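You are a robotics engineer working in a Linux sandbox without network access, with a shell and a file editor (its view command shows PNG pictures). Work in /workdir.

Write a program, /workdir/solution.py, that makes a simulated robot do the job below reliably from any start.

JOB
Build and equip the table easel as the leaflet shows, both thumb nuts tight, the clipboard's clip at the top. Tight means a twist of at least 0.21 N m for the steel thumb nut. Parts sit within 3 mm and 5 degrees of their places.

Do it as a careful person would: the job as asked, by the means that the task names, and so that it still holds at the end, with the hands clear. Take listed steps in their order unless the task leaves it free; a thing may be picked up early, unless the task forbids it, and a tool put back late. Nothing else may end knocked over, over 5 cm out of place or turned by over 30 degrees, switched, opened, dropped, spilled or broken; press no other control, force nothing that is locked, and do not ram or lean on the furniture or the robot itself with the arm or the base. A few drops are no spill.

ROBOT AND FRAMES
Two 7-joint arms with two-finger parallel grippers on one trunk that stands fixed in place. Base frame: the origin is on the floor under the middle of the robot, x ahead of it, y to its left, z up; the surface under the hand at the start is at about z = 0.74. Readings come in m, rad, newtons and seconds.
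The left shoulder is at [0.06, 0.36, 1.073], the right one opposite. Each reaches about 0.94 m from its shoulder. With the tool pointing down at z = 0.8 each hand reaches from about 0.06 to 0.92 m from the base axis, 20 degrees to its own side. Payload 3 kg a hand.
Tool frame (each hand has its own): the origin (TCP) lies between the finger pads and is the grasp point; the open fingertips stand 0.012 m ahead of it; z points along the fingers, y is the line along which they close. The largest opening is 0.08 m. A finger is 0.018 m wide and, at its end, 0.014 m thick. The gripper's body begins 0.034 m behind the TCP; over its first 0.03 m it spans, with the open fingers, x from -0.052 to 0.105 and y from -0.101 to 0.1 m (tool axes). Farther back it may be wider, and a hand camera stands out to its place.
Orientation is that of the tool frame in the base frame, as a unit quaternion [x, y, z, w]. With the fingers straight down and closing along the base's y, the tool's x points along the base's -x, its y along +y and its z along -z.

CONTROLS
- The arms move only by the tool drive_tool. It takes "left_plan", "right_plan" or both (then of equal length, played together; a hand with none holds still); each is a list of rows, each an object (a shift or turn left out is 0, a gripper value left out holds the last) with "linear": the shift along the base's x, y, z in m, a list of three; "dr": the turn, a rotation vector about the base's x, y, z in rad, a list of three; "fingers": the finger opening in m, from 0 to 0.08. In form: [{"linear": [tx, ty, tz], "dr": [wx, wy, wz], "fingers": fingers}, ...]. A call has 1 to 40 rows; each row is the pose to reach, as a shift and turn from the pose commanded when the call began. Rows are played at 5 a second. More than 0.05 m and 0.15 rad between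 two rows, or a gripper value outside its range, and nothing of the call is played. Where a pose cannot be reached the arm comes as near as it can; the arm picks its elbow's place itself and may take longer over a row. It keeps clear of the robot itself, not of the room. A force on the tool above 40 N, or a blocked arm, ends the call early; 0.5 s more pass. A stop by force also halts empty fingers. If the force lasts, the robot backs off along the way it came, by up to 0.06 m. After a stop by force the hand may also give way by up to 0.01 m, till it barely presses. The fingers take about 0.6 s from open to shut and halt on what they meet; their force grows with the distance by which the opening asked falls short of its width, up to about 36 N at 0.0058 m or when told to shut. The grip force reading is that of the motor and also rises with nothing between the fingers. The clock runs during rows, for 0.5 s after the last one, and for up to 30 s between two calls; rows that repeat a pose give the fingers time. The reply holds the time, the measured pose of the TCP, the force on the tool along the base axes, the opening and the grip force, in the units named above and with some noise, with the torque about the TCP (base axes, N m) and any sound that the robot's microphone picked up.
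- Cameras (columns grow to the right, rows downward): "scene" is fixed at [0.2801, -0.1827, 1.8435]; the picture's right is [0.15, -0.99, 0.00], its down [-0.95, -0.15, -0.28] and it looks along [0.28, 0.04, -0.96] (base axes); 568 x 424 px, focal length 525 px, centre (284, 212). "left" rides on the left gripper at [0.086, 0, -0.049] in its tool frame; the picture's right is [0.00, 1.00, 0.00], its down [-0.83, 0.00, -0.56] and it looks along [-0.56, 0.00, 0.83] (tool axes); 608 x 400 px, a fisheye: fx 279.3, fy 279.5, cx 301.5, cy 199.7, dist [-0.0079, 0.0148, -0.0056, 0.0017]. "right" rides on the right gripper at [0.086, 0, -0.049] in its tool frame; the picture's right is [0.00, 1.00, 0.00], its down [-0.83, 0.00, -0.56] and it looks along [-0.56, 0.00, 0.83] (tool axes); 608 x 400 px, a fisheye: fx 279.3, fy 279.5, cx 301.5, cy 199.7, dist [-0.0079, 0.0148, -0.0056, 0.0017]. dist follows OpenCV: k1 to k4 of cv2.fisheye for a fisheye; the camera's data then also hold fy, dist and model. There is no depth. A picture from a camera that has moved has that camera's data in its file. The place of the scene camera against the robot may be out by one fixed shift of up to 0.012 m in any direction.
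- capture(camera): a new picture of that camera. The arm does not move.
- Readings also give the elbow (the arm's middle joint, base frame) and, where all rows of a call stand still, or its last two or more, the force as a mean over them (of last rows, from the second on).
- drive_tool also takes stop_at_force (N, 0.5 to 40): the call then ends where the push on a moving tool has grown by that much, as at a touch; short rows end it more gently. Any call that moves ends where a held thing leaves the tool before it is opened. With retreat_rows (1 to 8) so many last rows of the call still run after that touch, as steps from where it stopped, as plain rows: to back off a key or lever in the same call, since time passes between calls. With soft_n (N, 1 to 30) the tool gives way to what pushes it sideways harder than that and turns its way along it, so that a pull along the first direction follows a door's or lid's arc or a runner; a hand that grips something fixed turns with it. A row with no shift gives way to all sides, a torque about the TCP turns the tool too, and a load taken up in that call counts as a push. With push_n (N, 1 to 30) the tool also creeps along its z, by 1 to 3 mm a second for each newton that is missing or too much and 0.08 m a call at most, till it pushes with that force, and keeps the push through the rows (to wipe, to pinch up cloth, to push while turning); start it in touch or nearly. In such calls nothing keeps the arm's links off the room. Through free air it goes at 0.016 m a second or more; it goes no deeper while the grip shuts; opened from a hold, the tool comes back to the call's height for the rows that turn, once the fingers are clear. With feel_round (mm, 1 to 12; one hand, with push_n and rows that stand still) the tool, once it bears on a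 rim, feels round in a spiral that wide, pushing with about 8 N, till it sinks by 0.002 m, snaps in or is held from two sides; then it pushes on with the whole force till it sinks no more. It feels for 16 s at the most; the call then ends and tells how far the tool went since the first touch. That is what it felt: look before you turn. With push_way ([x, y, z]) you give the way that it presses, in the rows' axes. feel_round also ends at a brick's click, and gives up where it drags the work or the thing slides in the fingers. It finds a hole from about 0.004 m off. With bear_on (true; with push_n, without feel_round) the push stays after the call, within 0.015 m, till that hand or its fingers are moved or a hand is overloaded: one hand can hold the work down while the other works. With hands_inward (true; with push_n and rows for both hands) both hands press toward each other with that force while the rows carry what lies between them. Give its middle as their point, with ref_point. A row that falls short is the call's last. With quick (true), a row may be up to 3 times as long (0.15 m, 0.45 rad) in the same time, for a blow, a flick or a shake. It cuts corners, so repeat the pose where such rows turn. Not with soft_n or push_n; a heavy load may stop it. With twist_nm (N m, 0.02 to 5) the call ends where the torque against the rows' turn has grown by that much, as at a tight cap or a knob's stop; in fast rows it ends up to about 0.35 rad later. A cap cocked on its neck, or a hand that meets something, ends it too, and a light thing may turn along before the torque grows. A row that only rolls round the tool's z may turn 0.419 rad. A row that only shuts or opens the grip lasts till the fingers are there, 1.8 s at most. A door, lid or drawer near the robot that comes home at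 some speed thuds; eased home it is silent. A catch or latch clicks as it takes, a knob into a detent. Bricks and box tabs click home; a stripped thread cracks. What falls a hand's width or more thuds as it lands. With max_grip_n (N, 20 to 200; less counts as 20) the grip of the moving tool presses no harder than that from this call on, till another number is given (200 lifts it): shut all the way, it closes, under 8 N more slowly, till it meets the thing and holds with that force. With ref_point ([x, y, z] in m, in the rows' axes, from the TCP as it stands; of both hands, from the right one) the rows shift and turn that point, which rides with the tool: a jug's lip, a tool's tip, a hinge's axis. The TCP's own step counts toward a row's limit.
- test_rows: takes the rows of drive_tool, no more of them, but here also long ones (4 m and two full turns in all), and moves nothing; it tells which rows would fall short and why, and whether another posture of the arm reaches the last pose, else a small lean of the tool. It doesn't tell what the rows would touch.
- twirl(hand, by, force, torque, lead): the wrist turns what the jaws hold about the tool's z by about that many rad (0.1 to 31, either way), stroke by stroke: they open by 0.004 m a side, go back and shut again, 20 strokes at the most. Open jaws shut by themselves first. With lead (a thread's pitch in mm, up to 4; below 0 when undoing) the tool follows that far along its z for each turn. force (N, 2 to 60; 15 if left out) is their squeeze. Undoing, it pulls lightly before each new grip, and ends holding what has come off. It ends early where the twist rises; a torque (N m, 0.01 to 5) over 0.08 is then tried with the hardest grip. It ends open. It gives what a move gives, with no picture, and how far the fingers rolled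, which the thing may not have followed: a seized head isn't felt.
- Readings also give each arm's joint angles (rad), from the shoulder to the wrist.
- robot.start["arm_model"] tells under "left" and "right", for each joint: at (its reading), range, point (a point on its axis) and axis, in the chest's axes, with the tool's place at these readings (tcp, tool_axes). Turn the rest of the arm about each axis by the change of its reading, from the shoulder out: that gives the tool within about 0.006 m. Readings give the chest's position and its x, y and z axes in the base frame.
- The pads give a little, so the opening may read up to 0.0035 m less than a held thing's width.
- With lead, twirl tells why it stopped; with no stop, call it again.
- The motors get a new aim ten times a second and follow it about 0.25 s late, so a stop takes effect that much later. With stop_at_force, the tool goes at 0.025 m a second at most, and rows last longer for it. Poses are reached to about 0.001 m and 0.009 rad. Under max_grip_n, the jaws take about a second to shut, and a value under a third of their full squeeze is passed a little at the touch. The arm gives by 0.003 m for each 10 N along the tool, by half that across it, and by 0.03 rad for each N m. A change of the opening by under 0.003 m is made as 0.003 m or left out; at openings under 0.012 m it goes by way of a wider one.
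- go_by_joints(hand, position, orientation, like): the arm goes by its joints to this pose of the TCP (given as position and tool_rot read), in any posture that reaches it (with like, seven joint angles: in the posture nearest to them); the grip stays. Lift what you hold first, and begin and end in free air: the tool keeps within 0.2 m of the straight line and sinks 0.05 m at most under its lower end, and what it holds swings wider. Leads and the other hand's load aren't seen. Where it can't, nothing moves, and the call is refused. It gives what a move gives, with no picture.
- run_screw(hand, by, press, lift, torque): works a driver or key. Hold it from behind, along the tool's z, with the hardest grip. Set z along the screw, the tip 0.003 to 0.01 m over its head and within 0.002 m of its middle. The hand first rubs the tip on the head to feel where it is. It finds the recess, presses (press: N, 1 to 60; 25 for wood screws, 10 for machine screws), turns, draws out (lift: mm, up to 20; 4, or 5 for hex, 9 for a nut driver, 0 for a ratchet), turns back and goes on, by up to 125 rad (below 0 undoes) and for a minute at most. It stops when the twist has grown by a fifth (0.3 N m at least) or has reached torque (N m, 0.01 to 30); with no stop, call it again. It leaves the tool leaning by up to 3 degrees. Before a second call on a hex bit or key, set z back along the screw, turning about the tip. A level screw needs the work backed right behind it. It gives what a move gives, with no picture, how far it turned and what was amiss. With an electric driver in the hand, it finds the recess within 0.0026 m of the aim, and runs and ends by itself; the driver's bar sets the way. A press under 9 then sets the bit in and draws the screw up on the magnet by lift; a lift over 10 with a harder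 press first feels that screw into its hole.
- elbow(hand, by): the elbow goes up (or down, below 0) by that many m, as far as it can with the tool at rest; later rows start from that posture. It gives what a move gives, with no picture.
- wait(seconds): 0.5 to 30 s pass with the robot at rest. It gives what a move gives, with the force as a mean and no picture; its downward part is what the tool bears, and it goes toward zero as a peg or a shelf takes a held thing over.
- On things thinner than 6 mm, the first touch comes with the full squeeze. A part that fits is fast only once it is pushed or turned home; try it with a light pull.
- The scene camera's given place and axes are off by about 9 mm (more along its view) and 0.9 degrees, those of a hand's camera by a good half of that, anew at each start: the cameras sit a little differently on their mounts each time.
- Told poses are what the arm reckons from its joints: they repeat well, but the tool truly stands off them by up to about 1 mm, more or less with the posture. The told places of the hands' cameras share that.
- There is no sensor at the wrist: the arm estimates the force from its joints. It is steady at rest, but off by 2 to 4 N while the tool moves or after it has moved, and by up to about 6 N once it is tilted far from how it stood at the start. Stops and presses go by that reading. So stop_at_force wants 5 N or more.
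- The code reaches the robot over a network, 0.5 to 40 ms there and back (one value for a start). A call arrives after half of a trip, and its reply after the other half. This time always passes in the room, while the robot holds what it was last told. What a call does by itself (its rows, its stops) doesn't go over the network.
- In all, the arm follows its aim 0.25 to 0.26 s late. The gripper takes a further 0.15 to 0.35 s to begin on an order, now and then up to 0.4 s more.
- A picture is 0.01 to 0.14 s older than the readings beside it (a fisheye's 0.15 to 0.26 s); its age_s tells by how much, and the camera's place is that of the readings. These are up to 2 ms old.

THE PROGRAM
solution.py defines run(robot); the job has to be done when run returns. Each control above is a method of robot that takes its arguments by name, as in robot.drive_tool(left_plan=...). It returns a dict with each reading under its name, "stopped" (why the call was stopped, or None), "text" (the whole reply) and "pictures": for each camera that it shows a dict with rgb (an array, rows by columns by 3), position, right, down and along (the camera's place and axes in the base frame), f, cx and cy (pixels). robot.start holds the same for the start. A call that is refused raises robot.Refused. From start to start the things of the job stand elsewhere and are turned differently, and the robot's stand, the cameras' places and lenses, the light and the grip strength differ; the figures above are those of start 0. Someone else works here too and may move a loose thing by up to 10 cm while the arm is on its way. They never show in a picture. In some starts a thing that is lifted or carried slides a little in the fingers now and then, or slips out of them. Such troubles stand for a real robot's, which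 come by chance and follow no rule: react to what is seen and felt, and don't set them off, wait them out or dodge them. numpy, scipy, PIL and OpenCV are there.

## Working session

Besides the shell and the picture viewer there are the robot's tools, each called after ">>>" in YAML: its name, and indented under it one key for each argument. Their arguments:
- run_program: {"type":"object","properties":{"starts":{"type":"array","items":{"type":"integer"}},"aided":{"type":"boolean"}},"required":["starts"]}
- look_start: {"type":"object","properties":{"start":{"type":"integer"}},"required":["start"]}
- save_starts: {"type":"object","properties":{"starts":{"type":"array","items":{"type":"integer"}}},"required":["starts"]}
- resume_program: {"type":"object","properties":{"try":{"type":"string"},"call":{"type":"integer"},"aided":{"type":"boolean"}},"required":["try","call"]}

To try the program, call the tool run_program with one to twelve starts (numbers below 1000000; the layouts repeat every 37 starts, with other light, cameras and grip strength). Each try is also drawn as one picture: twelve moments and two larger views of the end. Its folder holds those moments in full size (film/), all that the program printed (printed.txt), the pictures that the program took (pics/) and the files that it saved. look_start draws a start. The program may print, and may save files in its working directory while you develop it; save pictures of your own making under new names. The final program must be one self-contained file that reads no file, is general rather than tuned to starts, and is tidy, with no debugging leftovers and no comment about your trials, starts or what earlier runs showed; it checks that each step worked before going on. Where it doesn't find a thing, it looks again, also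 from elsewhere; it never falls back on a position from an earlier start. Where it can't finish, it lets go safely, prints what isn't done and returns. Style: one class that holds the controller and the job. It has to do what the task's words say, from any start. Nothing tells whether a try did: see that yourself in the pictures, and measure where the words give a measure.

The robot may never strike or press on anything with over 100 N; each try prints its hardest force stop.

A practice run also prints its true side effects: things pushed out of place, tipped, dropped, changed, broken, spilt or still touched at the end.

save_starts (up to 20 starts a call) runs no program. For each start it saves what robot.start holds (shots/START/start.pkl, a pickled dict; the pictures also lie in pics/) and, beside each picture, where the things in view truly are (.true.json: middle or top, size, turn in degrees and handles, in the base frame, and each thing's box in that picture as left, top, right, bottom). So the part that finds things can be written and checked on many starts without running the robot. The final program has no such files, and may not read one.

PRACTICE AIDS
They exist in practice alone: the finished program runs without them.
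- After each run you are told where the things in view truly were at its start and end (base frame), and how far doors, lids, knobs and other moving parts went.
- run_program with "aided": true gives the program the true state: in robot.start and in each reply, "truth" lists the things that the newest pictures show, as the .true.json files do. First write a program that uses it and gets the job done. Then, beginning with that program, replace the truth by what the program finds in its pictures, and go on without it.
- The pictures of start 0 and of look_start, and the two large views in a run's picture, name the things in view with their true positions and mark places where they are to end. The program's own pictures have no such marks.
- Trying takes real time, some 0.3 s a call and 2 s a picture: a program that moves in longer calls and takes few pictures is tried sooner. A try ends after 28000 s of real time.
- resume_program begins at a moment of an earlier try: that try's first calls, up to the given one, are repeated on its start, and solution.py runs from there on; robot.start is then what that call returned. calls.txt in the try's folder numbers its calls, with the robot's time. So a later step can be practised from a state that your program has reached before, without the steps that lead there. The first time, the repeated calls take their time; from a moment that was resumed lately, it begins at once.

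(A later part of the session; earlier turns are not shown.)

View /workdir/runs/038_start132/film.png

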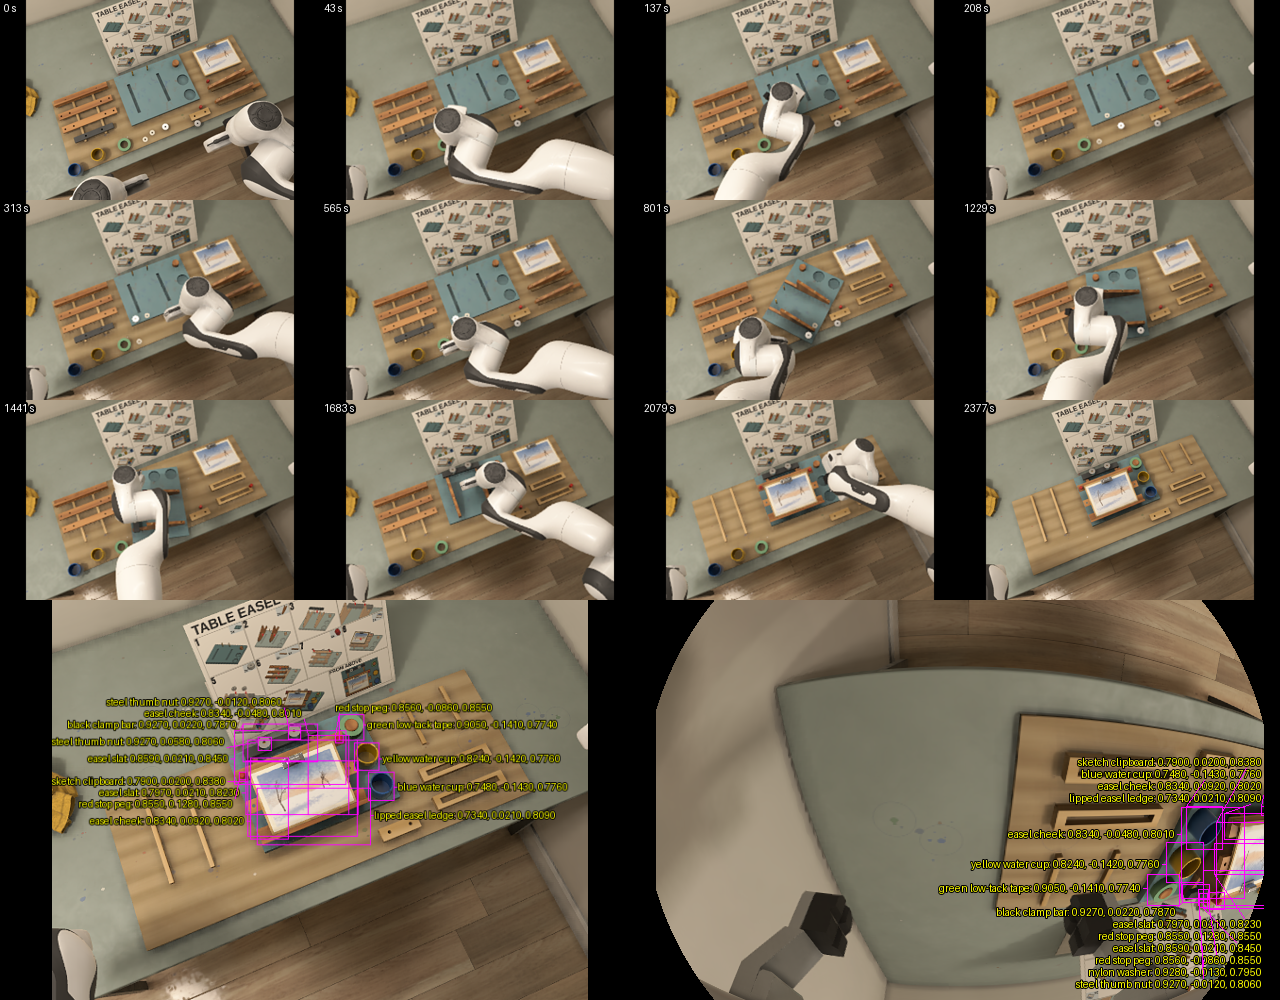

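View /workdir/v/m1.png

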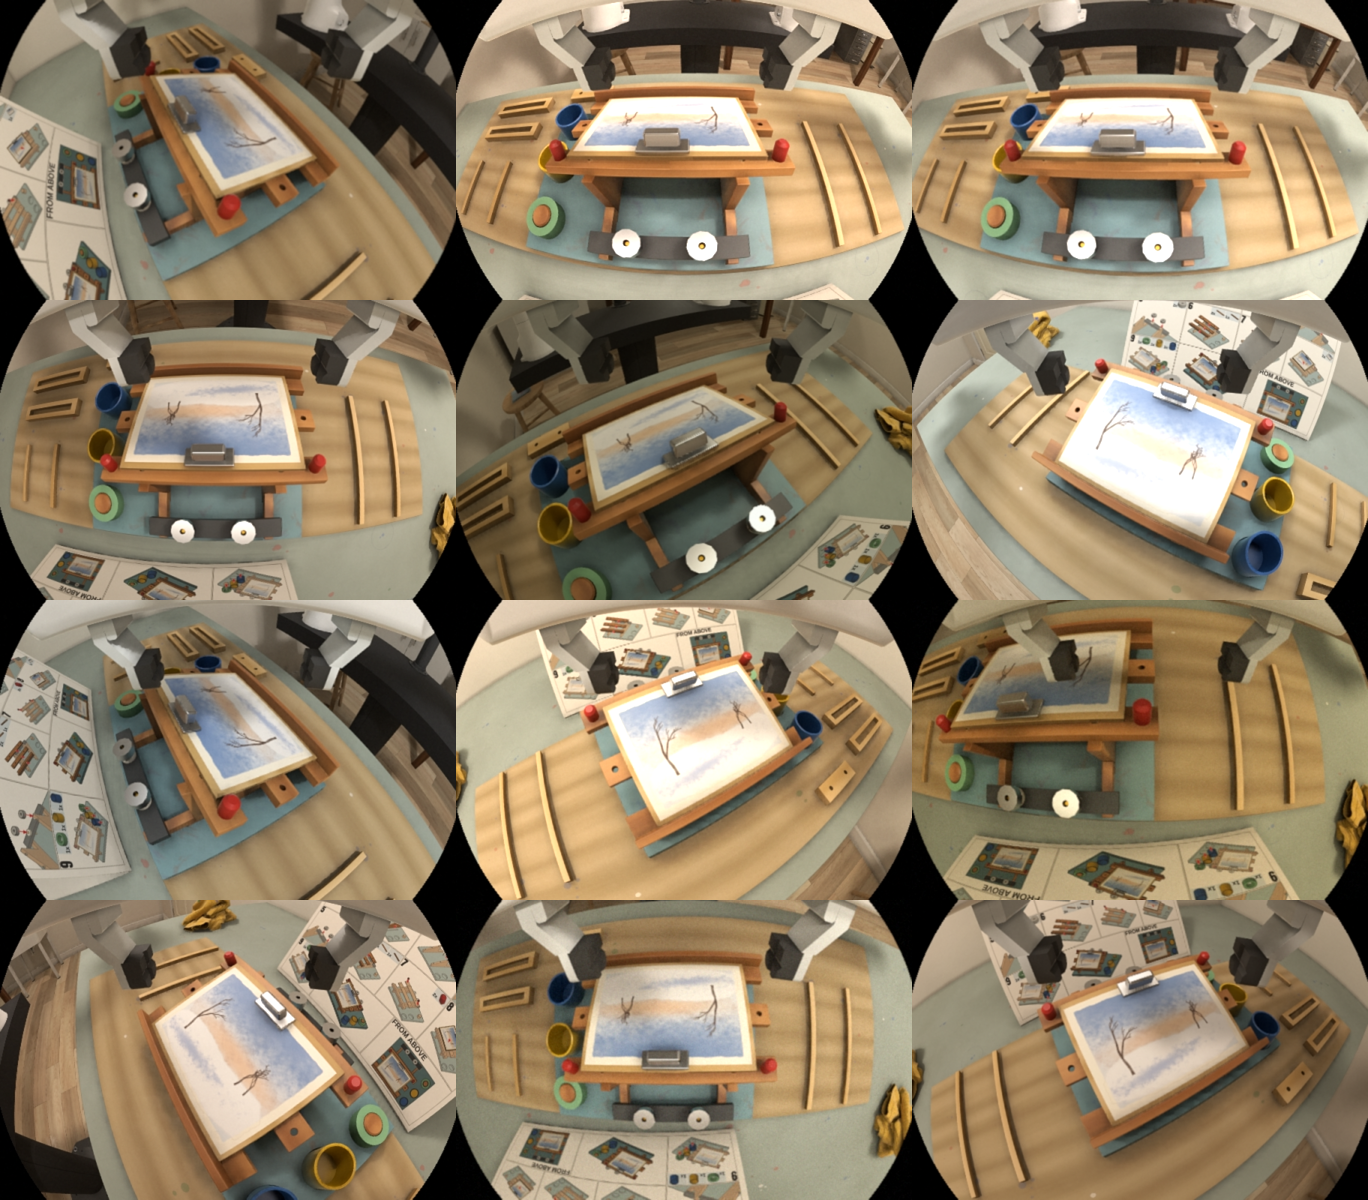

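```bash
cd /workdir && cat src/h_job.py src/g_arrange.py
```

```text
    # ------------------------------------------------------------ the job

    def is_done(self, joint):
        return bool(self.mounted(joint.name)) and (joint.kind != "nut" or joint.name in self.tight)

    def hampers(self, thing, seat):
        """Whether a loose thing lies on the plate where it is in the way of another of its kind, or would be shut in by it."""
        if thing.seat is None:
            return False
        return thing.kind not in ROUND or norm((thing.T - seat)[:2, 3]) < 0.035 or not self.plan(thing, thing.T)

    def advance(self, joint):
        """Takes the next step toward a joint: the joint itself, or whatever it needs first."""
        while self.doubted and not any(arm.load for arm in self.arms):
            thing = self.doubted.pop()
            self.verify(thing, thing.joint, [])
        self.find_missing()
        things, seat = self.loose(joint.kind) or self.mounted(joint.name), self.seat_of(joint)
        things = [thing for thing in things if self.hampers(thing, seat)] or things
        held = [arm.load for arm in self.arms if arm.load]

        def servable():
            return self.fitting(things[0], self.seat_of(joint), self.seat_of(joint), without=things + self.mounted(joint.name))

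        def direct():
            return [plan for plan in (self.fitting(thing, self.seat_of(joint)) for thing in things) if plan]

        if held:
            held[0].tries += 1
            plan = held[0].kind == joint.kind and held[0].tries < 3 and not self.doubted and self.fitting(held[0], seat)
            return self.mount(joint, plan) if plan else self.put_away(held[0])
        for thing in self.loose(joint.kind):
            if norm((thing.T - seat)[:3, 3]) < 8 * MM and self.misfit(thing, joint) < 0.8:
                return self.verify(thing, joint, [])
        for thing in self.things if joint.hosts and joint.kind != "clipboard" else []:
            if thing.kind == "clipboard" and thing.seat is not None:
                return self.put_away(thing)
        allowed = {"slat": 2 * MM, CUPS[0]: 3 * MM}.get(joint.kind, np.inf)
        if self.plate_offset(self.stand) > allowed and self.restored.count(joint.kind) < 2:
            self.restored.append(joint.kind)
            return self.restore_plate()
        if self.rescue(joint):
            return None
        if joint.kind in ("bar", "washer", "nut") and self.overreach(joint, self.plate) > 0.705 or not servable():
            return self.bring_in_reach(joint, servable)
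        if self.mounted(joint.name):
            return self.tighten(self.mounted(joint.name)[0])
        plans = direct()
        if plans:
            return self.mount(joint, min(plans, key=lambda plan: plan.cost))
        grippable = [thing for thing in things if self.plan(thing, thing.T)]
        if any(thing.kind not in ROUND and thing.T[2, 2] < 0.7 and self.turn_up(thing, seat) or self.relay(thing, seat)
               for thing in grippable):
            return None
        if any(self.unblock(thing) for thing in things if not any(thing is other for other in grippable)):
            return None
        if not grippable and self.plate_offset(self.stand) > 0.02:
            return self.restore_plate()
        arms = [arm for arm in self.arms if any(self.plan(thing, thing.T, arms=[arm]) for thing in grippable)]
        return self.bring_in_reach(joint, direct, arms)

    def put_away(self, thing, on_plate=True):
        """Sets a thing down anywhere free."""
        if not self.shelve(thing, self.arms, lambda spot: True, on_plate=on_plate):
            raise RuntimeError(f"there is no place for the {thing.kind}")

    def recover(self):
        """After a failed step: notes what has left the fingers, draws the hands back and looks for the plate if it has gone."""
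        for arm in self.arms:
            if not arm.parked:
                self.drive(arm, [arm.aimed] * 3)
                if arm.load:
                    try:
                        self.measure_load(arm, self.look(arm))
                    except RuntimeError:
                        self.put_away(arm.load)
                cramped = self.gap(arm, arm.tool, arm.opening, self.solids()) < 4 * MM
                if (self.astray or cramped) and (arm.tool - self.stand)[2, 3] < 0.17:
                    self.go(arm, shift(z=0.07 if self.astray else 0.03) @ arm.tool, stride=8 * MM)
        if self.astray:
            self.measure_easel(self.look_at(apply(self.plate, (0, -0.04, 0)), 0.3, unlike=self.astray[1:]), 0.1)

    def persist(self, step, finished, patience=10):
        """Repeats a step till it has done its work, recovering from each failure."""
        failures = 0
        for _ in range(5 * patience):
            if finished():
                return
            try:
                if failures:
                    self.recover()
                step()
            except (RuntimeError, self.robot.Refused) as trouble:
                print("trouble:", trouble)
                failures += 1
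                if failures >= patience:
                    break
        raise RuntimeError("a step failed too often")

    def inspect(self):
        """Looks at the finished easel and checks the parts that lie in the open."""
        views = []
        for target in ((0.02, -0.13, 0.03), (-0.02, 0.02, 0.08)):
            views.insert(0, self.look_at(apply(self.plate, target), 0.22, unlike=[view.T[:3, 2] for view in views]))
            self.measure_easel(views[0])
        for thing in self.mounted():
            if thing.kind in ("peg", "clipboard", "tape", *CUPS):
                self.verify(thing, thing.joint, showing(views, apply(thing.T, middle_of(thing.kind)), self.solids(thing)))
        self.checked = True

    def next_joint(self):
        return next((joint for joint in JOINTS if not self.is_done(joint)), None)

    def finish(self):
        """Lets go of whatever is held and takes both hands away."""
        for arm in self.arms:
            for step in (self.recover, lambda: arm.load and self.put_away(arm.load), lambda: self.park(arm)):
                try:
                    step()
                except (RuntimeError, self.robot.Refused) as trouble:
                    print("trouble:", trouble)

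    def run(self):
        try:
            self.persist(self.find_kit, lambda: self.ready, 3)
            for _ in range(len(JOINTS) + 16):
                joint = self.next_joint()
                if joint:
                    self.persist(lambda: self.advance(joint), lambda: self.next_joint() is not joint)
                    self.trace("DONE", joint.name)
                else:
                    self.persist(self.inspect, lambda: self.checked or self.next_joint(), 3)
        except (RuntimeError, self.robot.Refused) as trouble:
            print("giving up:", trouble)
        if self.ready:
            self.finish()
        undone = [joint.name for joint in JOINTS if not self.is_done(joint)]
        print("not done: " + ", ".join(undone) if undone else "The easel is built and equipped.")


def run(robot):
    EaselJob(robot).run()
    # ------------------------------------------------------------ making room

    def above(self, level, *without):
        """The solids that rise above a level of the stand, given in millimetres."""
        return [s for s in self.solids(*without) if s.corners[:, 2].max() > self.stand[2, 3] + (level + 2.5) * MM]

    def loose(self, *kinds):
        return [thing for thing in self.things if not thing.joint and thing.kind in kinds]

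    def rests(self, thing):
        """The free ones among the places that are set aside for a thing."""
        poses = [self.stand @ T for kind, T in RACKED + RESTS if kind == thing.kind]
        lift = shift(z=2 * MM - SKINS[thing.kind][:, 2].min())
        return [T for T in poses if distance(thing.kind, lift @ T, self.solids(thing)) > 0.2 * MM]

    def spots(self, thing, keep_off=(), on_plate=True):
        """Free places for a thing, as pairs of its pose and the room round it."""
        model = SHAPES[thing.kind]
        if thing.kind in ("cheek", "clipboard"):
            back = [(thing.origin, 0.05 * (thing.origin[2, 2] > 0.99)) for arm in self.arms if arm.load is thing]
            return back + [(T, 0.03) for T in self.rests(thing)]
        rim = np.vstack([model.edges[:, :3], [(0, 0, 0)]]) * (1, 1, 0)
        half = np.abs(rim).max(0) / MM + 4
        home = moved(self.stand, PLATE.solids[:1])
        fields = [(self.stand, MAT, (-210, 130), (-487, 412), home + list(keep_off))]
        if thing.kind not in ROUND:
            fields.append((self.stand, -6, (-100, 125), (247 - half[1], 287 + half[1]), keep_off))
        elif on_plate:
            holes = [box((-71, 71), (y - 7, y + 7), (0, 1)) for y in (-70, 70)] + [box((-104, 24), (-190, -138), (0, 1))]
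            fields.append((self.plate, 0, (-112, 70), (-198, 122), moved(self.plate, holes)))
        found = []
        for frame, level, xs, ys, extra in fields:
            places = grid(np.arange(xs[0] + half[0], xs[1] - half[0], 12), np.arange(ys[0] + half[1], ys[1] - half[1], 12), [level]) * MM
            room = room_around(frame, self.above(level, thing) + list(extra))(places[:, None] + rim).min(1)
            inside = np.minimum(places[:, :2] / MM - (xs[0], ys[0]) - half[:2], (xs[1], ys[1]) - half[:2] - places[:, :2] / MM).min(1)
            found += [(frame @ pose(at), min(gap, 0.035, (20 + edge) * MM)) for at, gap, edge in zip(places, room, inside) if gap > 8 * MM]
        return found

    def stretch(self, arms, kind, poses):
        """How far the nearest of the arms has to stretch for its plainest grip on a part at each of the poses."""
        grip = min(GRIPS[kind], key=lambda grip: grip.cost)
        return np.min([posture(arm, poses @ grip.T).stretch for arm in arms], 0)

    def shelve(self, thing, takers, accept, keep_off=(), on_plate=True):
        """Moves a thing to a free spot that passes a test, within easy reach of one of the takers.  Tells whether it did.

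        It ends upright if it can, else on its side.  If it has to topple there, it is kept away from the table's edge.
        """
        givers = [arm for arm in self.arms if arm.load is thing] or [arm for arm in self.arms if self.plan(thing, thing.T, arms=[arm])]
        spots = self.spots(thing, keep_off, on_plate)
        if not givers or not spots:
            return False
        poses = np.array([T for T, _ in spots])
        costs = norm((poses - thing.T)[:, :2, 3], axis=1) - 8 * np.array([room for _, room in spots])
        costs += sum(8 * np.maximum(self.stretch(arms, thing.kind, poses) - 0.65, 0) for arms in (givers, takers))
        for tilts in SETTLING.get(thing.kind, [(0, 0)]) if thing.T[2, 2] < 0.95 else [(0, 0)]:
            cost = costs + 25 * (tilts[0] > 90) * np.maximum(-0.15 - (inv(self.stand) @ poses)[:, 0, 3], 0)
            for heading in np.arange(32 if any(tilts) else 16) * 135 * DEG:
                spot = rest = best = poses[cost.argmin()]
                cost[norm((poses - best)[:, :2, 3], axis=1) < 0.03] += 10
                if any(tilts):
                    spot, rest = (resting(thing.kind, turn(z=heading) @ turn(y=a * DEG), best[:3, 3], best[2, 3]) for a in tilts)
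                plan = self.plan(thing, spot, arms=givers)
                if plan and accept(rest):
                    self.trace("shelve", thing.kind, plan.arm.name, mm(inv(self.stand) @ spot), mm(plan.grip.T @ DOWN), rest)
                    self.set_down(plan)
                    return True
        return False

    def relay(self, thing, seat):
        """Sets a thing down where and how a hand can take it to its seat; a nut on its side, where it can be righted.

        Failing that it goes to where both hands can take it.
        """
        def handy(rest):
            if thing.kind == "nut" and rest[2, 2] < 0.5:
                middle = apply(rest, middle_of("nut"))
                leaning = (resting("nut", turn(z=a) @ turn(y=24 * DEG), middle, middle[2] - 13.8 * MM) for a in np.arange(4) * np.pi / 2)
                return any(self.plan(thing, goal, rest) for goal in leaning)
            rolls = grid(*[(-3 * MM, 3 * MM)] * 2, [0]) if rest[2, 2] < 0.5 else np.zeros((1, 3))
            return all(self.fitting(thing, seat, pose(roll) @ rest) for roll in rolls)

        def in_the_open(rest):
            return all(self.plan(thing, rest, rest, [arm]) for arm in self.arms)

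        return (self.shelve(thing, [arm for arm in self.arms if self.fitting(thing, seat, seat, arms=[arm])] or self.arms, handy)
                or not in_the_open(thing.T) and self.shelve(thing, self.arms, in_the_open))

    def drag(self, thing):
        """Draws a thing toward where it can be gripped, as far as one hold goes.  Tells whether it did.

        One that can roll is drawn along its axis rather; a strip toward the robot or lengthwise.
        """
        solids, middle = self.solids(thing), apply(thing.T, middle_of(thing.kind))
        holds = list(self.holds_through(thing, [(arm, hold) for arm in self.arms for hold in drags_for(thing)], [shift(z=2 * MM)]))
        holds = list(self.holds_through(thing, holds, [shift(z=-MM)])) or holds
        lengthwise = yaw_of(inv(self.stand) @ thing.T) + np.pi / 2
        headings = [np.pi, lengthwise, lengthwise + np.pi] if thing.kind in DRAGS else np.arange(0, 360, 22.5) * DEG
        least = min(0.3 * MM, distance(thing.kind, shift(z=2 * MM) @ thing.T, solids) - 0.7 * MM)
        rolls = thing.kind in ROUND and abs(thing.T[2, 2]) < 0.9
        for length, heading in grid(np.arange(0.02, 0.18, 0.015), headings) if holds else []:
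            way = length * self.stand[:3, :3] @ (np.cos(heading), np.sin(heading), 0)
            stages = [pose(share * way + 2 * MM * UP) for share in np.linspace(0, 1, 8)]
            if rolls and abs(way @ thing.T[:3, 1]) > 0.025 or any(distance(thing.kind, T @ thing.T, solids) < least for T in stages[1:]):
                continue
            if thing.kind in ROUND and abs(floor_under(middle + way, solids, 0) - floor_under(middle, solids, 0)) > 2 * MM:
                continue
            if not all(self.plan(thing, T, T) for T in (pose(share * way) @ thing.T for share in (0.75, 1))):
                continue
            for count in (8, 6, 4):
                for arm, hold in self.holds_through(thing, holds, stages[:count]):
                    self.trace("drag", thing.kind, arm.name, way * (count - 1) / 7, mm(hold.T @ DOWN))
                    self.pull(arm, hold, thing, way * (count - 1) / 7)
                    return True
        return False

    def holds_through(self, thing, holds, stages):
        """Yields those pairs of a hand and a hold with which a thing can be dragged through some shifts, the best first."""
        solids, own = self.solids(thing), moved(shift(z=-MM) @ thing.T, SHAPES[thing.kind].solids)
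        costs = [strain(arm, np.array(stages) @ thing.T @ hold.T).max() + 0.3 * hold.cost + self.failures_at(thing.T @ hold.T)
< truncated lines 263-278 >
...hift(z=-2.5 * MM) @ thing.T @ hold.T
        self.go(arm, start, pose(way) @ start, stride=4 * MM, stop_at_force=25)
        if hold.width:
            self.release(arm, hold.width)
        else:
            self.go(arm, shift(z=0.03) @ arm.tool, stride=8 * MM)
            self.set_fingers(arm, 0.03)
        self.missed.append(thing.T @ hold.T)
        self.lay(thing, pose(way) @ thing.T)
        self.check_place(thing, arm)

    def unblock(self, thing):
        """Makes a thing grippable: drags it clear or moves its neighbours away.  Tells whether it did."""
        if self.drag(thing):
            return True
        near = moved(thing.T, [cylinder(35, (0, 1))])
        for other in sorted(self.loose(*ROUND, "bar", "slat"), key=lambda other: norm((other.T - thing.T)[:3, 3]))[:6]:
            def helps(*spots):
                added = [Record(kind=other.kind, T=spot, seat=None, joint=None) for spot in spots]
                return self.supposing(self.plate, lambda: self.plan(thing, thing.T, without=[other]), added)

            if other is not thing and helps() and self.shelve(other, self.arms, helps, near, on_plate=False):
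                return True
        return self.dig_out(thing)

    def dig_out(self, thing):
        """Takes the latest parts off again, till a thing that has fallen among them can be moved away.  Tells whether it was."""
        parts = [part for joint in JOINTS for part in self.mounted(joint.name)]
        if thing.seat is None or not parts or parts[-1].joint.name in self.tight or not self.plan(thing, thing.T, without=parts):
            return False
        for _ in JOINTS:
            if self.plan(thing, thing.T):
                self.put_away(thing, on_plate=False)
                return True
            if not self.drag(thing) and parts and parts[-1].joint.name not in self.tight:
                self.put_away(parts.pop(), on_plate=False)
        raise RuntimeError(f"the {thing.kind} can't be got at")

    def stand_up(self, peg):
        """Stands a lying peg on the end of an empty holder, beside which the hand can come down flat.

        The peg may have to be relaid first.  Tells whether it was moved.
        """
        for rest in self.rests(peg)[:1]:
            plan = self.plan(peg, rest)
            if not plan:
                return self.relay(peg, rest) if self.plan(peg, peg.T) else self.unblock(peg)
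            self.trace("shelve", "peg up", plan.arm.name, mm(inv(self.stand) @ rest), mm(plan.grip.T @ DOWN), rest)
            self.set_down(plan)
            return True
        return False

    def turn_up(self, thing, seat):
        """Has one hand lift a long part that lies on its side and tilt it, so that the other can take it from above.

        Tells whether it did.
        """
        options, lengthwise = [], 0 if thing.kind == "cheek" else np.pi / 2
        for giver, taker in (self.arms, self.arms[::-1]):
            for x, y, slew, flip in grid((0.48, 0.58), (-0.1, 0, 0.1), (-0.4, 0, 0.4), (0, np.pi)):
                meeting = shift(x, y, self.stand[2, 3] + 0.18) @ turn(z=slew) @ turn(x=giver.side * 45 * DEG) @ turn(z=flip + lengthwise)
                give = self.plan(thing, meeting, arms=[giver])
                for toll, goal in enumerate([seat] + self.rests(thing)[:1]) if give else []:
                    take = self.fitting(thing, goal, give.goal, arms=[taker], beside=moved(give.goal @ give.grip.T, HAND_ROOM))
                    if take:
                        options.append((give.cost + take.cost + 2 * toll + abs(y) + abs(slew) / 4, give, take))
        if options:
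            self.hand_over(*min(options, key=lambda option: option[0])[1:])
        return bool(options)

    def hand_over(self, give, take):
        """Picks a thing with one hand and passes it to the other; the hand that is left empty goes aside."""
        giver, taker, thing = give.arm, take.arm, give.thing
        self.trace("handover", giver.name, mm(give.goal), mm(give.grip.T @ DOWN), mm(take.grip.T @ DOWN))
        self.pick(give)
        self.travel(giver, self.aim(giver, give.goal))
        self.measure_load(giver, self.look(giver))
        self.follow(taker, thing.T @ take.grip.T @ shift(z=-0.08), take.jaws)
        self.go(taker, thing.T @ take.grip.T @ shift(z=-0.04), stride=0.01, rest=3)
        seen = self.measure_thing(thing, [self.look(taker)], (3, 3, 2, 2, 2, 2), least=0.5)
        thing.in_hand = inv(giver.tool) @ thing.T
        leaver = giver if seen and self.grasp(take) else taker
        self.release(leaver, 0.03)
        self.go(leaver, leaver.tool @ shift(z=-0.04), stride=0.015)
        self.park(leaver)
        if leaver is taker:
            raise RuntimeError(f"the {thing.kind} wasn't taken over")
        self.measure_load(taker, self.look(taker), fresh=True)

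    def rescue(self, joint):
        """Moves a peg that lies, hangs on an edge or rides on a loose slat, or a thing that the joint's part would shut in.

        Tells whether it did.
        """
        def grippable(thing, spot, joints):
            parts = [Record(kind=one.kind, T=self.seat_of(one), seat=None, joint=None) for one in joints]
            return self.supposing(self.plate, lambda: self.plan(thing, spot, spot), parts)

        pegs = self.loose("peg")
        if joint.kind != "cheek" and any(self.stand_up(peg) for peg in pegs if peg.T[2, 2] < 0.5):
            return True
        things = [peg for peg in pegs if peg.T[2, 2] > 0.98 and peg.T[2, 3] - floor_under(peg.T[:3, 3], self.solids(peg), 0.012) > 3 * MM]
        if joint.kind == "slat":
            things += [peg for peg in pegs if (peg.T - self.plate)[2, 3] > 0.025]
        if joint.hosts and joint.kind not in ROUND:
            things += [thing for thing in self.loose(*ROUND) if not grippable(thing, thing.T, [joint])]
        coming = [one for one in JOINTS if one.kind not in ROUND and not self.mounted(one.name)]
        return any(self.shelve(thing, self.arms, lambda spot: grippable(thing, spot, coming), on_plate=False) for thing in things)

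    # ------------------------------------------------------------ moving the plate

    def survey_stances(self):
        """For each stance of the plate, what it costs to slide it there and how many loose things lie there."""
        fixed = moved(self.stand, STAND.solids[1:])
        fixed += [s for thing in self.things if thing.seat is None and thing.kind not in ROUND
                  for s in moved(thing.T, SHAPES[thing.kind].solids)]
        rims = np.einsum("...ij,pj->...pi", STANCES[..., :2, :2], PLATE_RIM[:, :2]) + STANCES[..., None, :2, 3]
        margin = room_around(self.stand, fixed)(rims).min(-1)
        crowd = sum(in_plate_way(STANCES, inv(self.stand) @ thing.T, thing.kind) for thing in self.loose(*ROUND) if thing.seat is None)
        toll = 0.3 + (7 * MM / (margin + 1e-5)) ** 3 + 0.3 * crowd
        borne = np.all((STANCES[..., 0, :] @ PLATE_LOADS.T) > -195 * MM, -1)
        toll[(margin < 2 * MM) | ~borne] = np.inf
        cost, present = np.full(toll.shape, np.inf), nearest_stance(inv(self.stand) @ self.plate)
        cost[present] = 0
        if margin[present] < 4 * MM:
            toll[cells_near(present, 7)] = np.minimum(toll[cells_near(present, 7)], 50)
        for _ in range(100):
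            cost = np.minimum(cost, ndimage.grey_erosion(cost, structure=-STRIDES, mode="constant", cval=np.inf) + toll)
        return Record(cost=cost, crowd=crowd, margin=margin)

    def overreach(self, joint, plates, arms=None):
        """The stretch that a joint asks for with the plate at these poses; the clamp's parts ask for that of the nuts."""
        joints = NUT_JOINTS if joint.kind in ("bar", "washer", "nut") else [joint]
        return np.max([self.stretch(arms or self.arms, one.kind, plates @ one.seat) for one in joints], 0)

    def supposing(self, plate, test, added=()):
        """The result of a test with the plate standing at a pose, and with some things added."""
        present, things = self.plate, self.things
        self.things = things + list(added)
        self.set_plate(plate)
        result = test()
        self.things = things
        self.set_plate(present)
        return result

    def bring_in_reach(self, joint, accept, arms=None):
        """Slides the plate to the handiest stance in which a joint is within reach and that passes a test."""
        found = self.survey_stances()
        stretch = self.overreach(joint, self.stand @ STANCES, arms)
        score = 0.5 * found.cost + 5 * found.crowd + 40 * norm(STANCES - np.eye(4), axis=(-1, -2)) * (joint.kind == "tape")
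        score += 4 * (np.maximum(stretch - 0.68, 0) / 0.01) ** 2 + np.where(found.margin > 6 * MM, 0, np.inf)
        for _ in range(20):
            best = np.unravel_index(score.argmin(), score.shape)
            if not np.isfinite(score[best]):
                break
            score[cells_near(best, 2)] = np.inf
            if self.supposing(self.stand @ STANCES[best], accept):
                return self.slide_plate(plate_way(found.cost, best, inv(self.stand) @ self.plate))
        raise RuntimeError(f"the {joint.name} is out of reach wherever the plate stands")

    def plate_offset(self, goal):
        """How far the plate's farthest point is from a goal."""
        return norm((apply(self.plate, PLATE_RIM) - apply(goal, PLATE_RIM))[:, :2], axis=1).max()

    def restore_plate(self):
        cost, home = self.survey_stances().cost, nearest_stance(np.eye(4))
        if not np.isfinite(cost[home]):
            raise RuntimeError("the plate has no way back")
        self.slide_plate(plate_way(cost, home, inv(self.stand) @ self.plate), 1.2 * MM)

    def clear_way(self, way):
        """Moves the loose things out of the plate's way, and washers and nuts to where they can be gripped afterwards."""
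        swept = [s for T in way for s in moved(self.stand @ T, PLATE.solids[:1])]
        end = self.stand @ way[-1]
        clamp = [Record(kind=joint.kind, T=end @ joint.seat, seat=None, joint=None) for joint in JOINTS if joint.kind in ("bar", "nut")]

        def grippable(thing, spot):
            probe = Record(kind=thing.kind)
            self.lay(probe, spot)
            later = spot if probe.seat is None else end @ probe.seat
            return self.supposing(end, lambda: self.plan(thing, later, later), clamp)

        for thing in self.loose(*ROUND):
            needed = thing.kind in ("washer", "nut")
            in_way = thing.seat is None and in_plate_way(way, inv(self.stand) @ thing.T, thing.kind).any()
            if in_way or needed and not grippable(thing, thing.T):
                joint = next(joint for joint in JOINTS if joint.kind == thing.kind and not self.mounted(joint.name))
                takers = [min(self.arms, key=lambda arm: self.stretch([arm], thing.kind, end @ joint.seat))]
                if not self.shelve(thing, takers, lambda spot: grippable(thing, spot), swept, on_plate=needed):
                    if not self.plan(thing, thing.T) and self.unblock(thing):
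                        return self.clear_way(way)
                    if in_way:
                        raise RuntimeError(f"the {thing.kind} can't be moved out of the plate's way")
                if self.lost:
                    self.find_missing()
                    return self.clear_way(way)

    def handle_for(self, way):
        """The hand and the grip, in the plate's frame, with which the plate is best slid along a way."""
        holds = [(grip.T, grip) for grip in HANDLES["plate"]]
        holds += [(thing.seat @ grip.T, grip) for thing in self.mounted() for grip in HANDLES.get(thing.kind, ())]
        plates = self.stand @ way
        options = [(grip.cost / 2 + (wrenching(way, T[:3, 3]) / 0.06) ** 2 + strain(arm, plates @ T).max(), arm, T, grip.width + 0.012)
                   for arm in self.arms for T, grip in holds]
        riders = [thing for thing in self.things if thing.seat is not None]
        own = PLATE.solids[1:] + [s for thing in riders for s in moved(thing.seat, SHAPES[thing.kind].solids)]
        others = [s for thing in self.things if thing.seat is None for s in moved(thing.T, SHAPES[thing.kind].solids)]
        for cost, arm, T, opening in sorted(options, key=lambda option: option[0]):
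            if np.isfinite(cost) and all(leeway(arm, P @ T @ shift(z=-back), opening, others + moved(P, own)) >= 0
                                         for P in [*plates[::3], plates[-1]] for back in (0, 0.015, 0.035)):
                self.trace("handle", arm.name, mm(T @ DOWN), round(wrenching(way, T[:3, 3]), 3))
                return arm, T, opening
        raise RuntimeError("the plate can't be taken hold of")

    def slide_plate(self, way, tolerance=4 * MM):
        """Takes hold of the plate and slides it along a way."""
        self.trace("way", len(way), mm(way[-1]))
        self.clear_way(way)
        arm, handle, opening = self.handle_for(way)
        goals = list(self.stand @ way)
        self.travel(arm, self.plate @ handle @ shift(z=-0.035), opening)
        self.measure_easel(self.look(arm))
        self.go(arm, self.plate @ handle @ shift(z=-0.02), rest=1)
        try:
            if self.creep(arm, self.plate @ handle, 8, 4 * MM) and norm((arm.tool - self.plate @ handle)[:3, 3]) > 2 * MM:
                raise RuntimeError("the hand met something at the plate")
            self.set_fingers(arm, 0, max_grip_n=200)
            self.lead_plate(arm, goals, tolerance)
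        except RuntimeError:
            self.doubt_all()
            raise
        finally:
            self.release(arm, opening)
        self.measure_easel(self.look(arm))

    def lead_plate(self, arm, goals, tolerance):
        """Leads the gripped plate through the goals in short stages, measuring it after each, as it turns a little in the grip."""
        height, caught = arm.tool[2, 3], inv(self.plate) @ arm.tool
        reached = stalled = 0
        while stalled < 6:
            self.measure_easel(self.look(arm))
            self.trace("plate", mm(inv(self.stand) @ self.plate), arm.opening, arm.force, arm.moment)
            offsets, hold = [self.plate_offset(goal) for goal in goals], inv(levelled(self.plate)) @ arm.tool
            if offsets[-1] < tolerance or min(offsets) > 0.025 or abs(yaw_of(hold @ inv(caught))) > 30 * DEG:
                break
            stalled = 0 if np.argmin(offsets) > reached else stalled + 1
            reached = max(reached, np.argmin(offsets))
            tools = [shift(z=height - (goal @ hold)[2, 3]) @ goal @ hold for goal in goals[reached + 1:reached + 4] or goals[-1:]]
            rows = [T for A, B in zip([arm.tool] + tools, tools) for T in between(arm, A, B, 4 * MM, 0.02)]
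            arm.aimed = arm.tool    # so the rows keep the push by which the arm has given
            self.drive(arm, rows + rows[-1:] * 2)
            self.set_plate(arm.tool @ inv(hold))
        if self.plate_offset(goals[-1]) > 0.02:
            raise RuntimeError("the plate doesn't follow the hand")
```

```bash
cd /workdir && cat pv.py; cat runs/038_start132/printed.txt; head -5 runs/038_start132/calls.txt; ls runs/038_start132/pics | wc -l; python pv.py 038_start132 list 0.7 -0.2 0.3 | head -90
```

```text
# pv.py RUN list x y r   |  pv.py RUN n n n ... [s=] [c=]
import sys,glob,json,os,cv2,numpy as np
d=glob.glob(f'runs/{sys.argv[1]}*')[0]; fs={int(os.path.basename(f).split('_')[0]):f for f in glob.glob(d+'/pics/*.png')}
o=dict(a.split('=') for a in sys.argv if '=' in a); A=[a for a in sys.argv[2:] if '=' not in a]
if A[0]=='list':
    x,y,r=map(float,A[1:4]); out=[]
    for n in sorted(fs):
        p=json.load(open(fs[n][:-4]+'.json')); P=np.array(p['position']); a=np.array(p['along'])+0.25*np.array(p['down'])*0; q=P+a*(0.765-P[2])/min(a[2],-0.05)
        if np.hypot(q[0]-x,q[1]-y)<r: out.append(f'{n}{os.path.basename(fs[n])[len(str(n).zfill(3))+1]}:{P[2]*1000-749:.0f}')
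    print(' '.join(out))
else:
    s=float(o.get('s',0.75)); c=int(o.get('c',3)); ims=[]
    for n in map(int,A):
        im=cv2.imread(fs[n])[::-1,::-1]
        if 'z' in o: im=im[20:220,150:454]
        im=cv2.resize(np.ascontiguousarray(im),None,fx=s,fy=s,interpolation=cv2.INTER_CUBIC); cv2.putText(im,str(n),(5,20),0,0.7,(0,255,255),2); ims.append(im)
    ims+=[ims[0]*0]*(-len(ims)%c); cv2.imwrite('v/m1.png',np.vstack([np.hstack(ims[i:i+c]) for i in range(0,len(ims),c)]))
trouble: the nut slipped out of the fingers
trouble: the peg slipped out of the fingers
trouble: the peg isn't where it was
trouble: the peg isn't where it was
trouble: the peg isn't where it was
trouble: the peg isn't where it was
trouble: the peg isn't where it was
trouble: the washer isn't where it was
trouble: the nut isn't where it was
trouble: the slat slipped out of the fingers
trouble: the ledge isn't where it was
The easel is built and equipped.
1 1.5 s drive_tool
2 3.2 s drive_tool
3 3.3 s capture
4 3.6 s capture
5 8.7 s drive_tool
784
0r:299 4r:359 8l:191 11l:154 15r:203 19r:255 22r:197 24r:198 37r:198 40r:277 54l:120 56l:120 59l:96 64l:80 67l:94 72l:112 91l:101 96l:85 102l:141 104l:120 107l:120 111r:125 117r:108 123r:168 125r:126 127r:147 131l:102 136l:86 148r:108 153r:103 155r:132 159r:153 161r:137 163r:137 166r:127 171r:119 173r:131 176r:153 178r:126 181r:126 184r:127 189r:121 191r:132 194r:153 196r:127 198r:126 201r:108 206r:102 208r:132 211r:152 213r:125 215r:125 218r:110 223r:103 225r:131 228r:153 230r:132 232r:132 235r:133 240r:122 252r:148 254r:149 256r:125 261r:115 265r:82 267r:82 269r:83 271r:82 273r:83 275r:82 277r:82 279r:83 282r:82 285r:114 288r:161 293r:144 295r:159 298r:142 300r:142 302r:142 304r:126 307r:161 310r:143 315r:126 318r:141 320r:124 322r:109 325r:143 327r:117 332r:102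 336r:99 342r:153 344r:128 346r:128 348r:53 353r:40 356r:150 361r:147 394r:121 398r:88 400r:88 402r:88 404r:88 406r:88 409r:88 411r:88 413r:88 416r:120 436l:112 438l:131 441l:158 447l:141 449l:115 451l:115 453l:217 456l:150 458l:131 477r:142 483r:129 485r:126 490r:142 494l:112 499l:96 511l:102 516l:85 637l:101 639l:137 642l:158 644l:137 646l:137 649l:100 654l:84 762r:121 766r:88 768r:88 770r:88 772r:88 774r:88 776r:88 778r:88 780r:88 782r:89 784r:89 786r:88 788r:89 790r:88 792r:88 794r:88 796r:88 798r:88 800r:88 802r:88 807r:120 816l:80 818l:79 820l:80 822l:80 824l:80 826l:79 828l:80 858l:137 860l:134 862l:134 864l:135 866l:124 869l:158 885l:156 887l:153 892l:173 930l:124 932l:122 934l:110 937l:142 939l:89 944l:73 986r:105 991r:90 993r:151 995r:150 997r:147 999r:146 1001r:144 1003r:143 1005r:142 1007r:141 1009r:141 1011r:140 1013r:139 1016r:169 1018r:249 1020r:148 1036r:272 1039r:69 1043r:36 1045r:36 1047r:36 1049r:36 1051r:36 1054r:69 1064r:69 1066r:66 1068r:42 1071r:72 1073r:69 1077r:36 1079r:37 1081r:37 1083r:37 1085r:37 1087r:37 1089r:37 1091r:37 1093r:37 1095r:36 1097r:36 1101r:67 1103r:68 1107r:37 1109r:36 1111r:36 1113r:36 1115r:36 1117r:36 1119r:36 1121r:37 1123r:37 1125r:36 1128r:36 1130r:36 1134r:69 1145l:99 1150l:118 1154r:95 1159r:79 1161r:85 1163r:83 1165r:66 1168r:99 1180l:99 1185l:90 1188r:120 1193r:101 1195r:106 1197r:87 1200r:121 1202r:215 1204r:321
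```

```bash
cd /workdir && python pv.py 038_start132 148 153 155 159 161 163 166 171 173 176 178 181 184 189 191 194 196 198 201 206 208 211 213 215 218 223 225 228 230 232 235 240 z=1 s=0.75 c=6
```

```text
(no output)
```

View /workdir/v/m1.png

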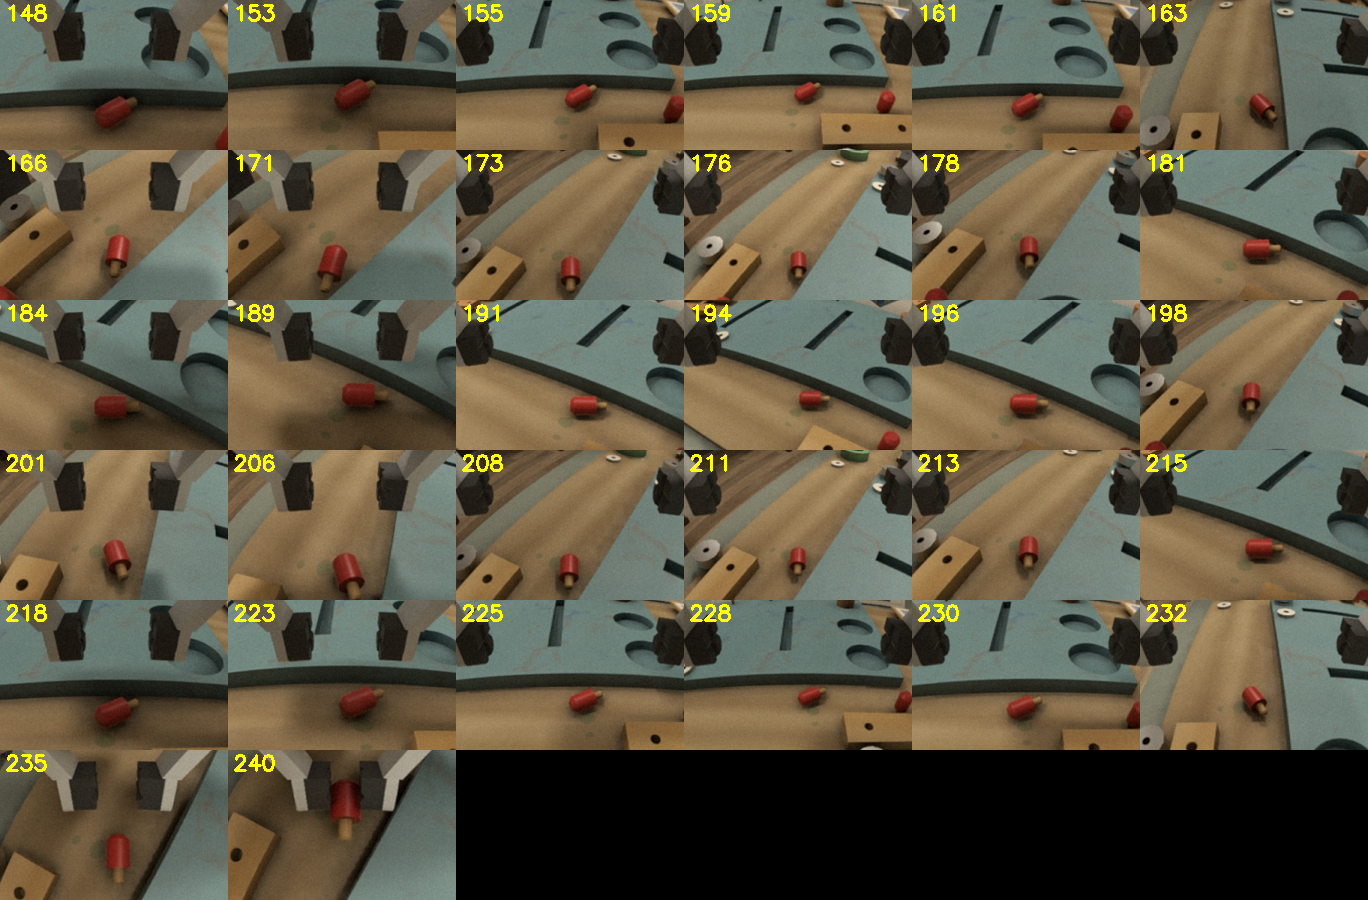

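```bash
cd /workdir && sed -n 118,146p src/g_arrange.py; grep -n "def drags_for" -A32 src/d_grips.py; sed -n 144,156p runs/038_start132/calls.txt | tr '\n' ';'; echo; sed -n 163,174p runs/038_start132/calls.txt | tr '\n' ';'; echo;  sed -n 182,192p runs/038_start132/calls.txt | tr '\n' ';'; cat st.py
```

```text
        """Yields those pairs of a hand and a hold with which a thing can be dragged through some shifts, the best first."""
        solids, own = self.solids(thing), moved(shift(z=-MM) @ thing.T, SHAPES[thing.kind].solids)
        costs = [strain(arm, np.array(stages) @ thing.T @ hold.T).max() + 0.3 * hold.cost + self.failures_at(thing.T @ hold.T)
                 for arm, hold in holds]
        for i in np.argsort(costs)[:np.isfinite(costs).sum()]:
            arm, hold = holds[i]
            if all(leeway(arm, T @ thing.T @ hold.T, hold.width, solids + moved(T, own)) >= 0 for T in stages[::-1]):
                yield arm, hold

    def pull(self, arm, hold, thing, way):
        """Pinches a thing or presses on it, and slides it along a way."""
        self.approach(arm, thing, hold.T, 0.03)
        self.go(arm, thing.T @ hold.T @ shift(z=-0.008), stride=8 * MM, rest=4, fingers=hold.width)
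        if hold.width:
            self.creep(arm, thing.T @ hold.T)
            self.set_fingers(arm, 0, max_grip_n=20)
            start = shift(z=1.5 * MM) @ arm.tool
        else:
            start = shift(z=-2.5 * MM) @ thing.T @ hold.T
        self.go(arm, start, pose(way) @ start, stride=4 * MM, stop_at_force=25)
        if hold.width:
            self.release(arm, hold.width)
        else:
            self.go(arm, shift(z=0.03) @ arm.tool, stride=8 * MM)
            self.set_fingers(arm, 0.03)
        self.missed.append(thing.T @ hold.T)
        self.lay(thing, pose(way) @ thing.T)
        self.check_place(thing, arm)

82:def drags_for(thing):
83-    """The holds with which a thing can be dragged as it lies."""
84-    upright = thing.T[2, 2] > 0.5
85-    if thing.kind in ("washer", "nut") or thing.kind in ("peg", "cheek") and not upright:
86-        top = max(apply(thing.T, s.corners)[:, 2].max() for s in SHAPES[thing.kind].solids)
87-        return reframed(inv(thing.T) @ shift(*apply(thing.T, middle_of(thing.kind))[:2], top), PRESSES)
88-    return DRAGS.get(thing.kind, []) if upright else []
89-
90-
91-def alike(kind):
92-    """The turns that leave a part as it was."""
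93-    angles = ALL_ROUND if kind in ROUND else (0, 180) if kind in ("bar", "slat") else (0,)
94-    return [place(yaw=a) for a in angles]
95-
96-
97-def make_joint(name, kind, seat, entry, hosts=()):
98-    """A part's place in the plate's frame, how far it sinks in there (mm), and the joints that carry it."""
99-    return Record(name=name, kind=kind, seat=seat, entry=entry * MM, hosts=hosts)
100-
101-
102-CHEEKS = ("left cheek", "right cheek")
103-SIDES = (("left", 1), ("right", -1))
104-JOINTS = [*(make_joint(f"{name} cheek", "cheek", place(0, 70 * side), 11) for name, side in SIDES),
105-          make_joint("clamp bar", "bar", place(STUD_X, 0, 16), STUD_TOP - 16),
106-          *(make_joint(f"{name} washer", "washer", place(STUD_X, STUD_Y * side, 28), STUD_TOP - 28) for name, side in SIDES),
107-          *(make_joint(f"{name} nut", "nut", place(STUD_X, STUD_Y * side, 39), STUD_TOP - 39) for name, side in SIDES),
108-          make_joint("middle slat", "slat", on_slope(DOWELS[1]), 7.5, CHEEKS),
109-          make_joint("top slat", "slat", on_slope(DOWELS[2]), 7.5, CHEEKS),
110-          make_joint("ledge", "ledge", on_slope(DOWELS[0]), 7.5, CHEEKS),
111-          *(make_joint(f"{name} peg", "peg", on_slope(DOWELS[2]) @ place(0, 107 * side, 1), 9, ("top slat",)) for name, side in SIDES),
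112-          make_joint("clipboard", "clipboard", on_slope(DOWELS[0]) @ place(62.5, 0, 10), 18, ("ledge",)),
113-          make_joint("tape", "tape", place(80, -164), 20),
114-          make_joint("yellow cup", "yellow cup", place(-2, -164, -12), 12),
144 354.2 s capture;145 356.3 s drive_tool;146 356.3 s capture;147 357.4 s drive_tool;148 359.1 s drive_tool;149 359.1 s capture;150 361.9 s drive_tool;151 361.9 s capture;152 366.7 s drive_tool;153 366.7 s capture;154 388.6 s drive_tool;155 388.6 s capture;156 390.7 s drive_tool;
163 399.7 s drive_tool;164 401.3 s drive_tool;165 401.3 s capture;166 404.0 s drive_tool;167 404.0 s capture;168 408.8 s drive_tool;169 408.8 s capture;170 430.3 s drive_tool;171 430.3 s capture;172 432.5 s drive_tool;173 435.2 s drive_tool;174 436.9 s drive_tool;
182 446.1 s drive_tool;183 446.1 s capture;184 450.7 s drive_tool;185 450.8 s capture;186 472.9 s drive_tool;187 472.9 s capture;188 475.0 s drive_tool;189 477.8 s drive_tool;190 479.5 s drive_tool;191 481.0 s drive_tool;192 481.0 s capture;import sys; _a=sys.argv; sys.argv=_a[:1]
from dry import *
sys.argv=_a
def load(run,n):
    f=glob.glob(f'/workdir/runs/{run}*')[0]; i=int(f.split('start')[-1])%37
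    j=dry(i); j.astray=[]; j.missed=[]; j.__dict__.update(pickle.load(open(f'{f}/state_{n}.pkl','rb'))[1])
    for t in j.things:
        if t.joint: t.joint=next(x for x in JOINTS if x.name==t.joint.name)
    for t in j.things+j.lost: t.origin=getattr(t,'origin',t.T)
    for a in j.arms: a.aimed=a.tool
    return j
def why(j,w,P,table=None,every=False):
    for a in j.arms:
        S=j.solids(w)+moved(P,SHAPES[w.kind].solids); seen=0
        for i,g in enumerate(table or GRIPS[w.kind]):
            T=P@g.T; p=posture(a,T)
            if T[2,2]<-0.43 and abs(T[2,1])<0.4 and (j.jaws_for(a,T,g.width,S) or every) and p.stretch<0.75 and seen<14:
                seen+=1; print(' ',a.name,i,'axis',T[:3,2],'cam',T[:3,0],'in part',g.T[:3,2],'strain',strain(a,T).round(2),'st %.3f bend %.2f roll %.2f sw %.2f'%(p.stretch,p.bend,p.roll,p.swivel),j.jaws_for(a,T,g.width,S),'lee %.1f'%(1000*leeway(a,T,g.width+4*MM,S)))
```

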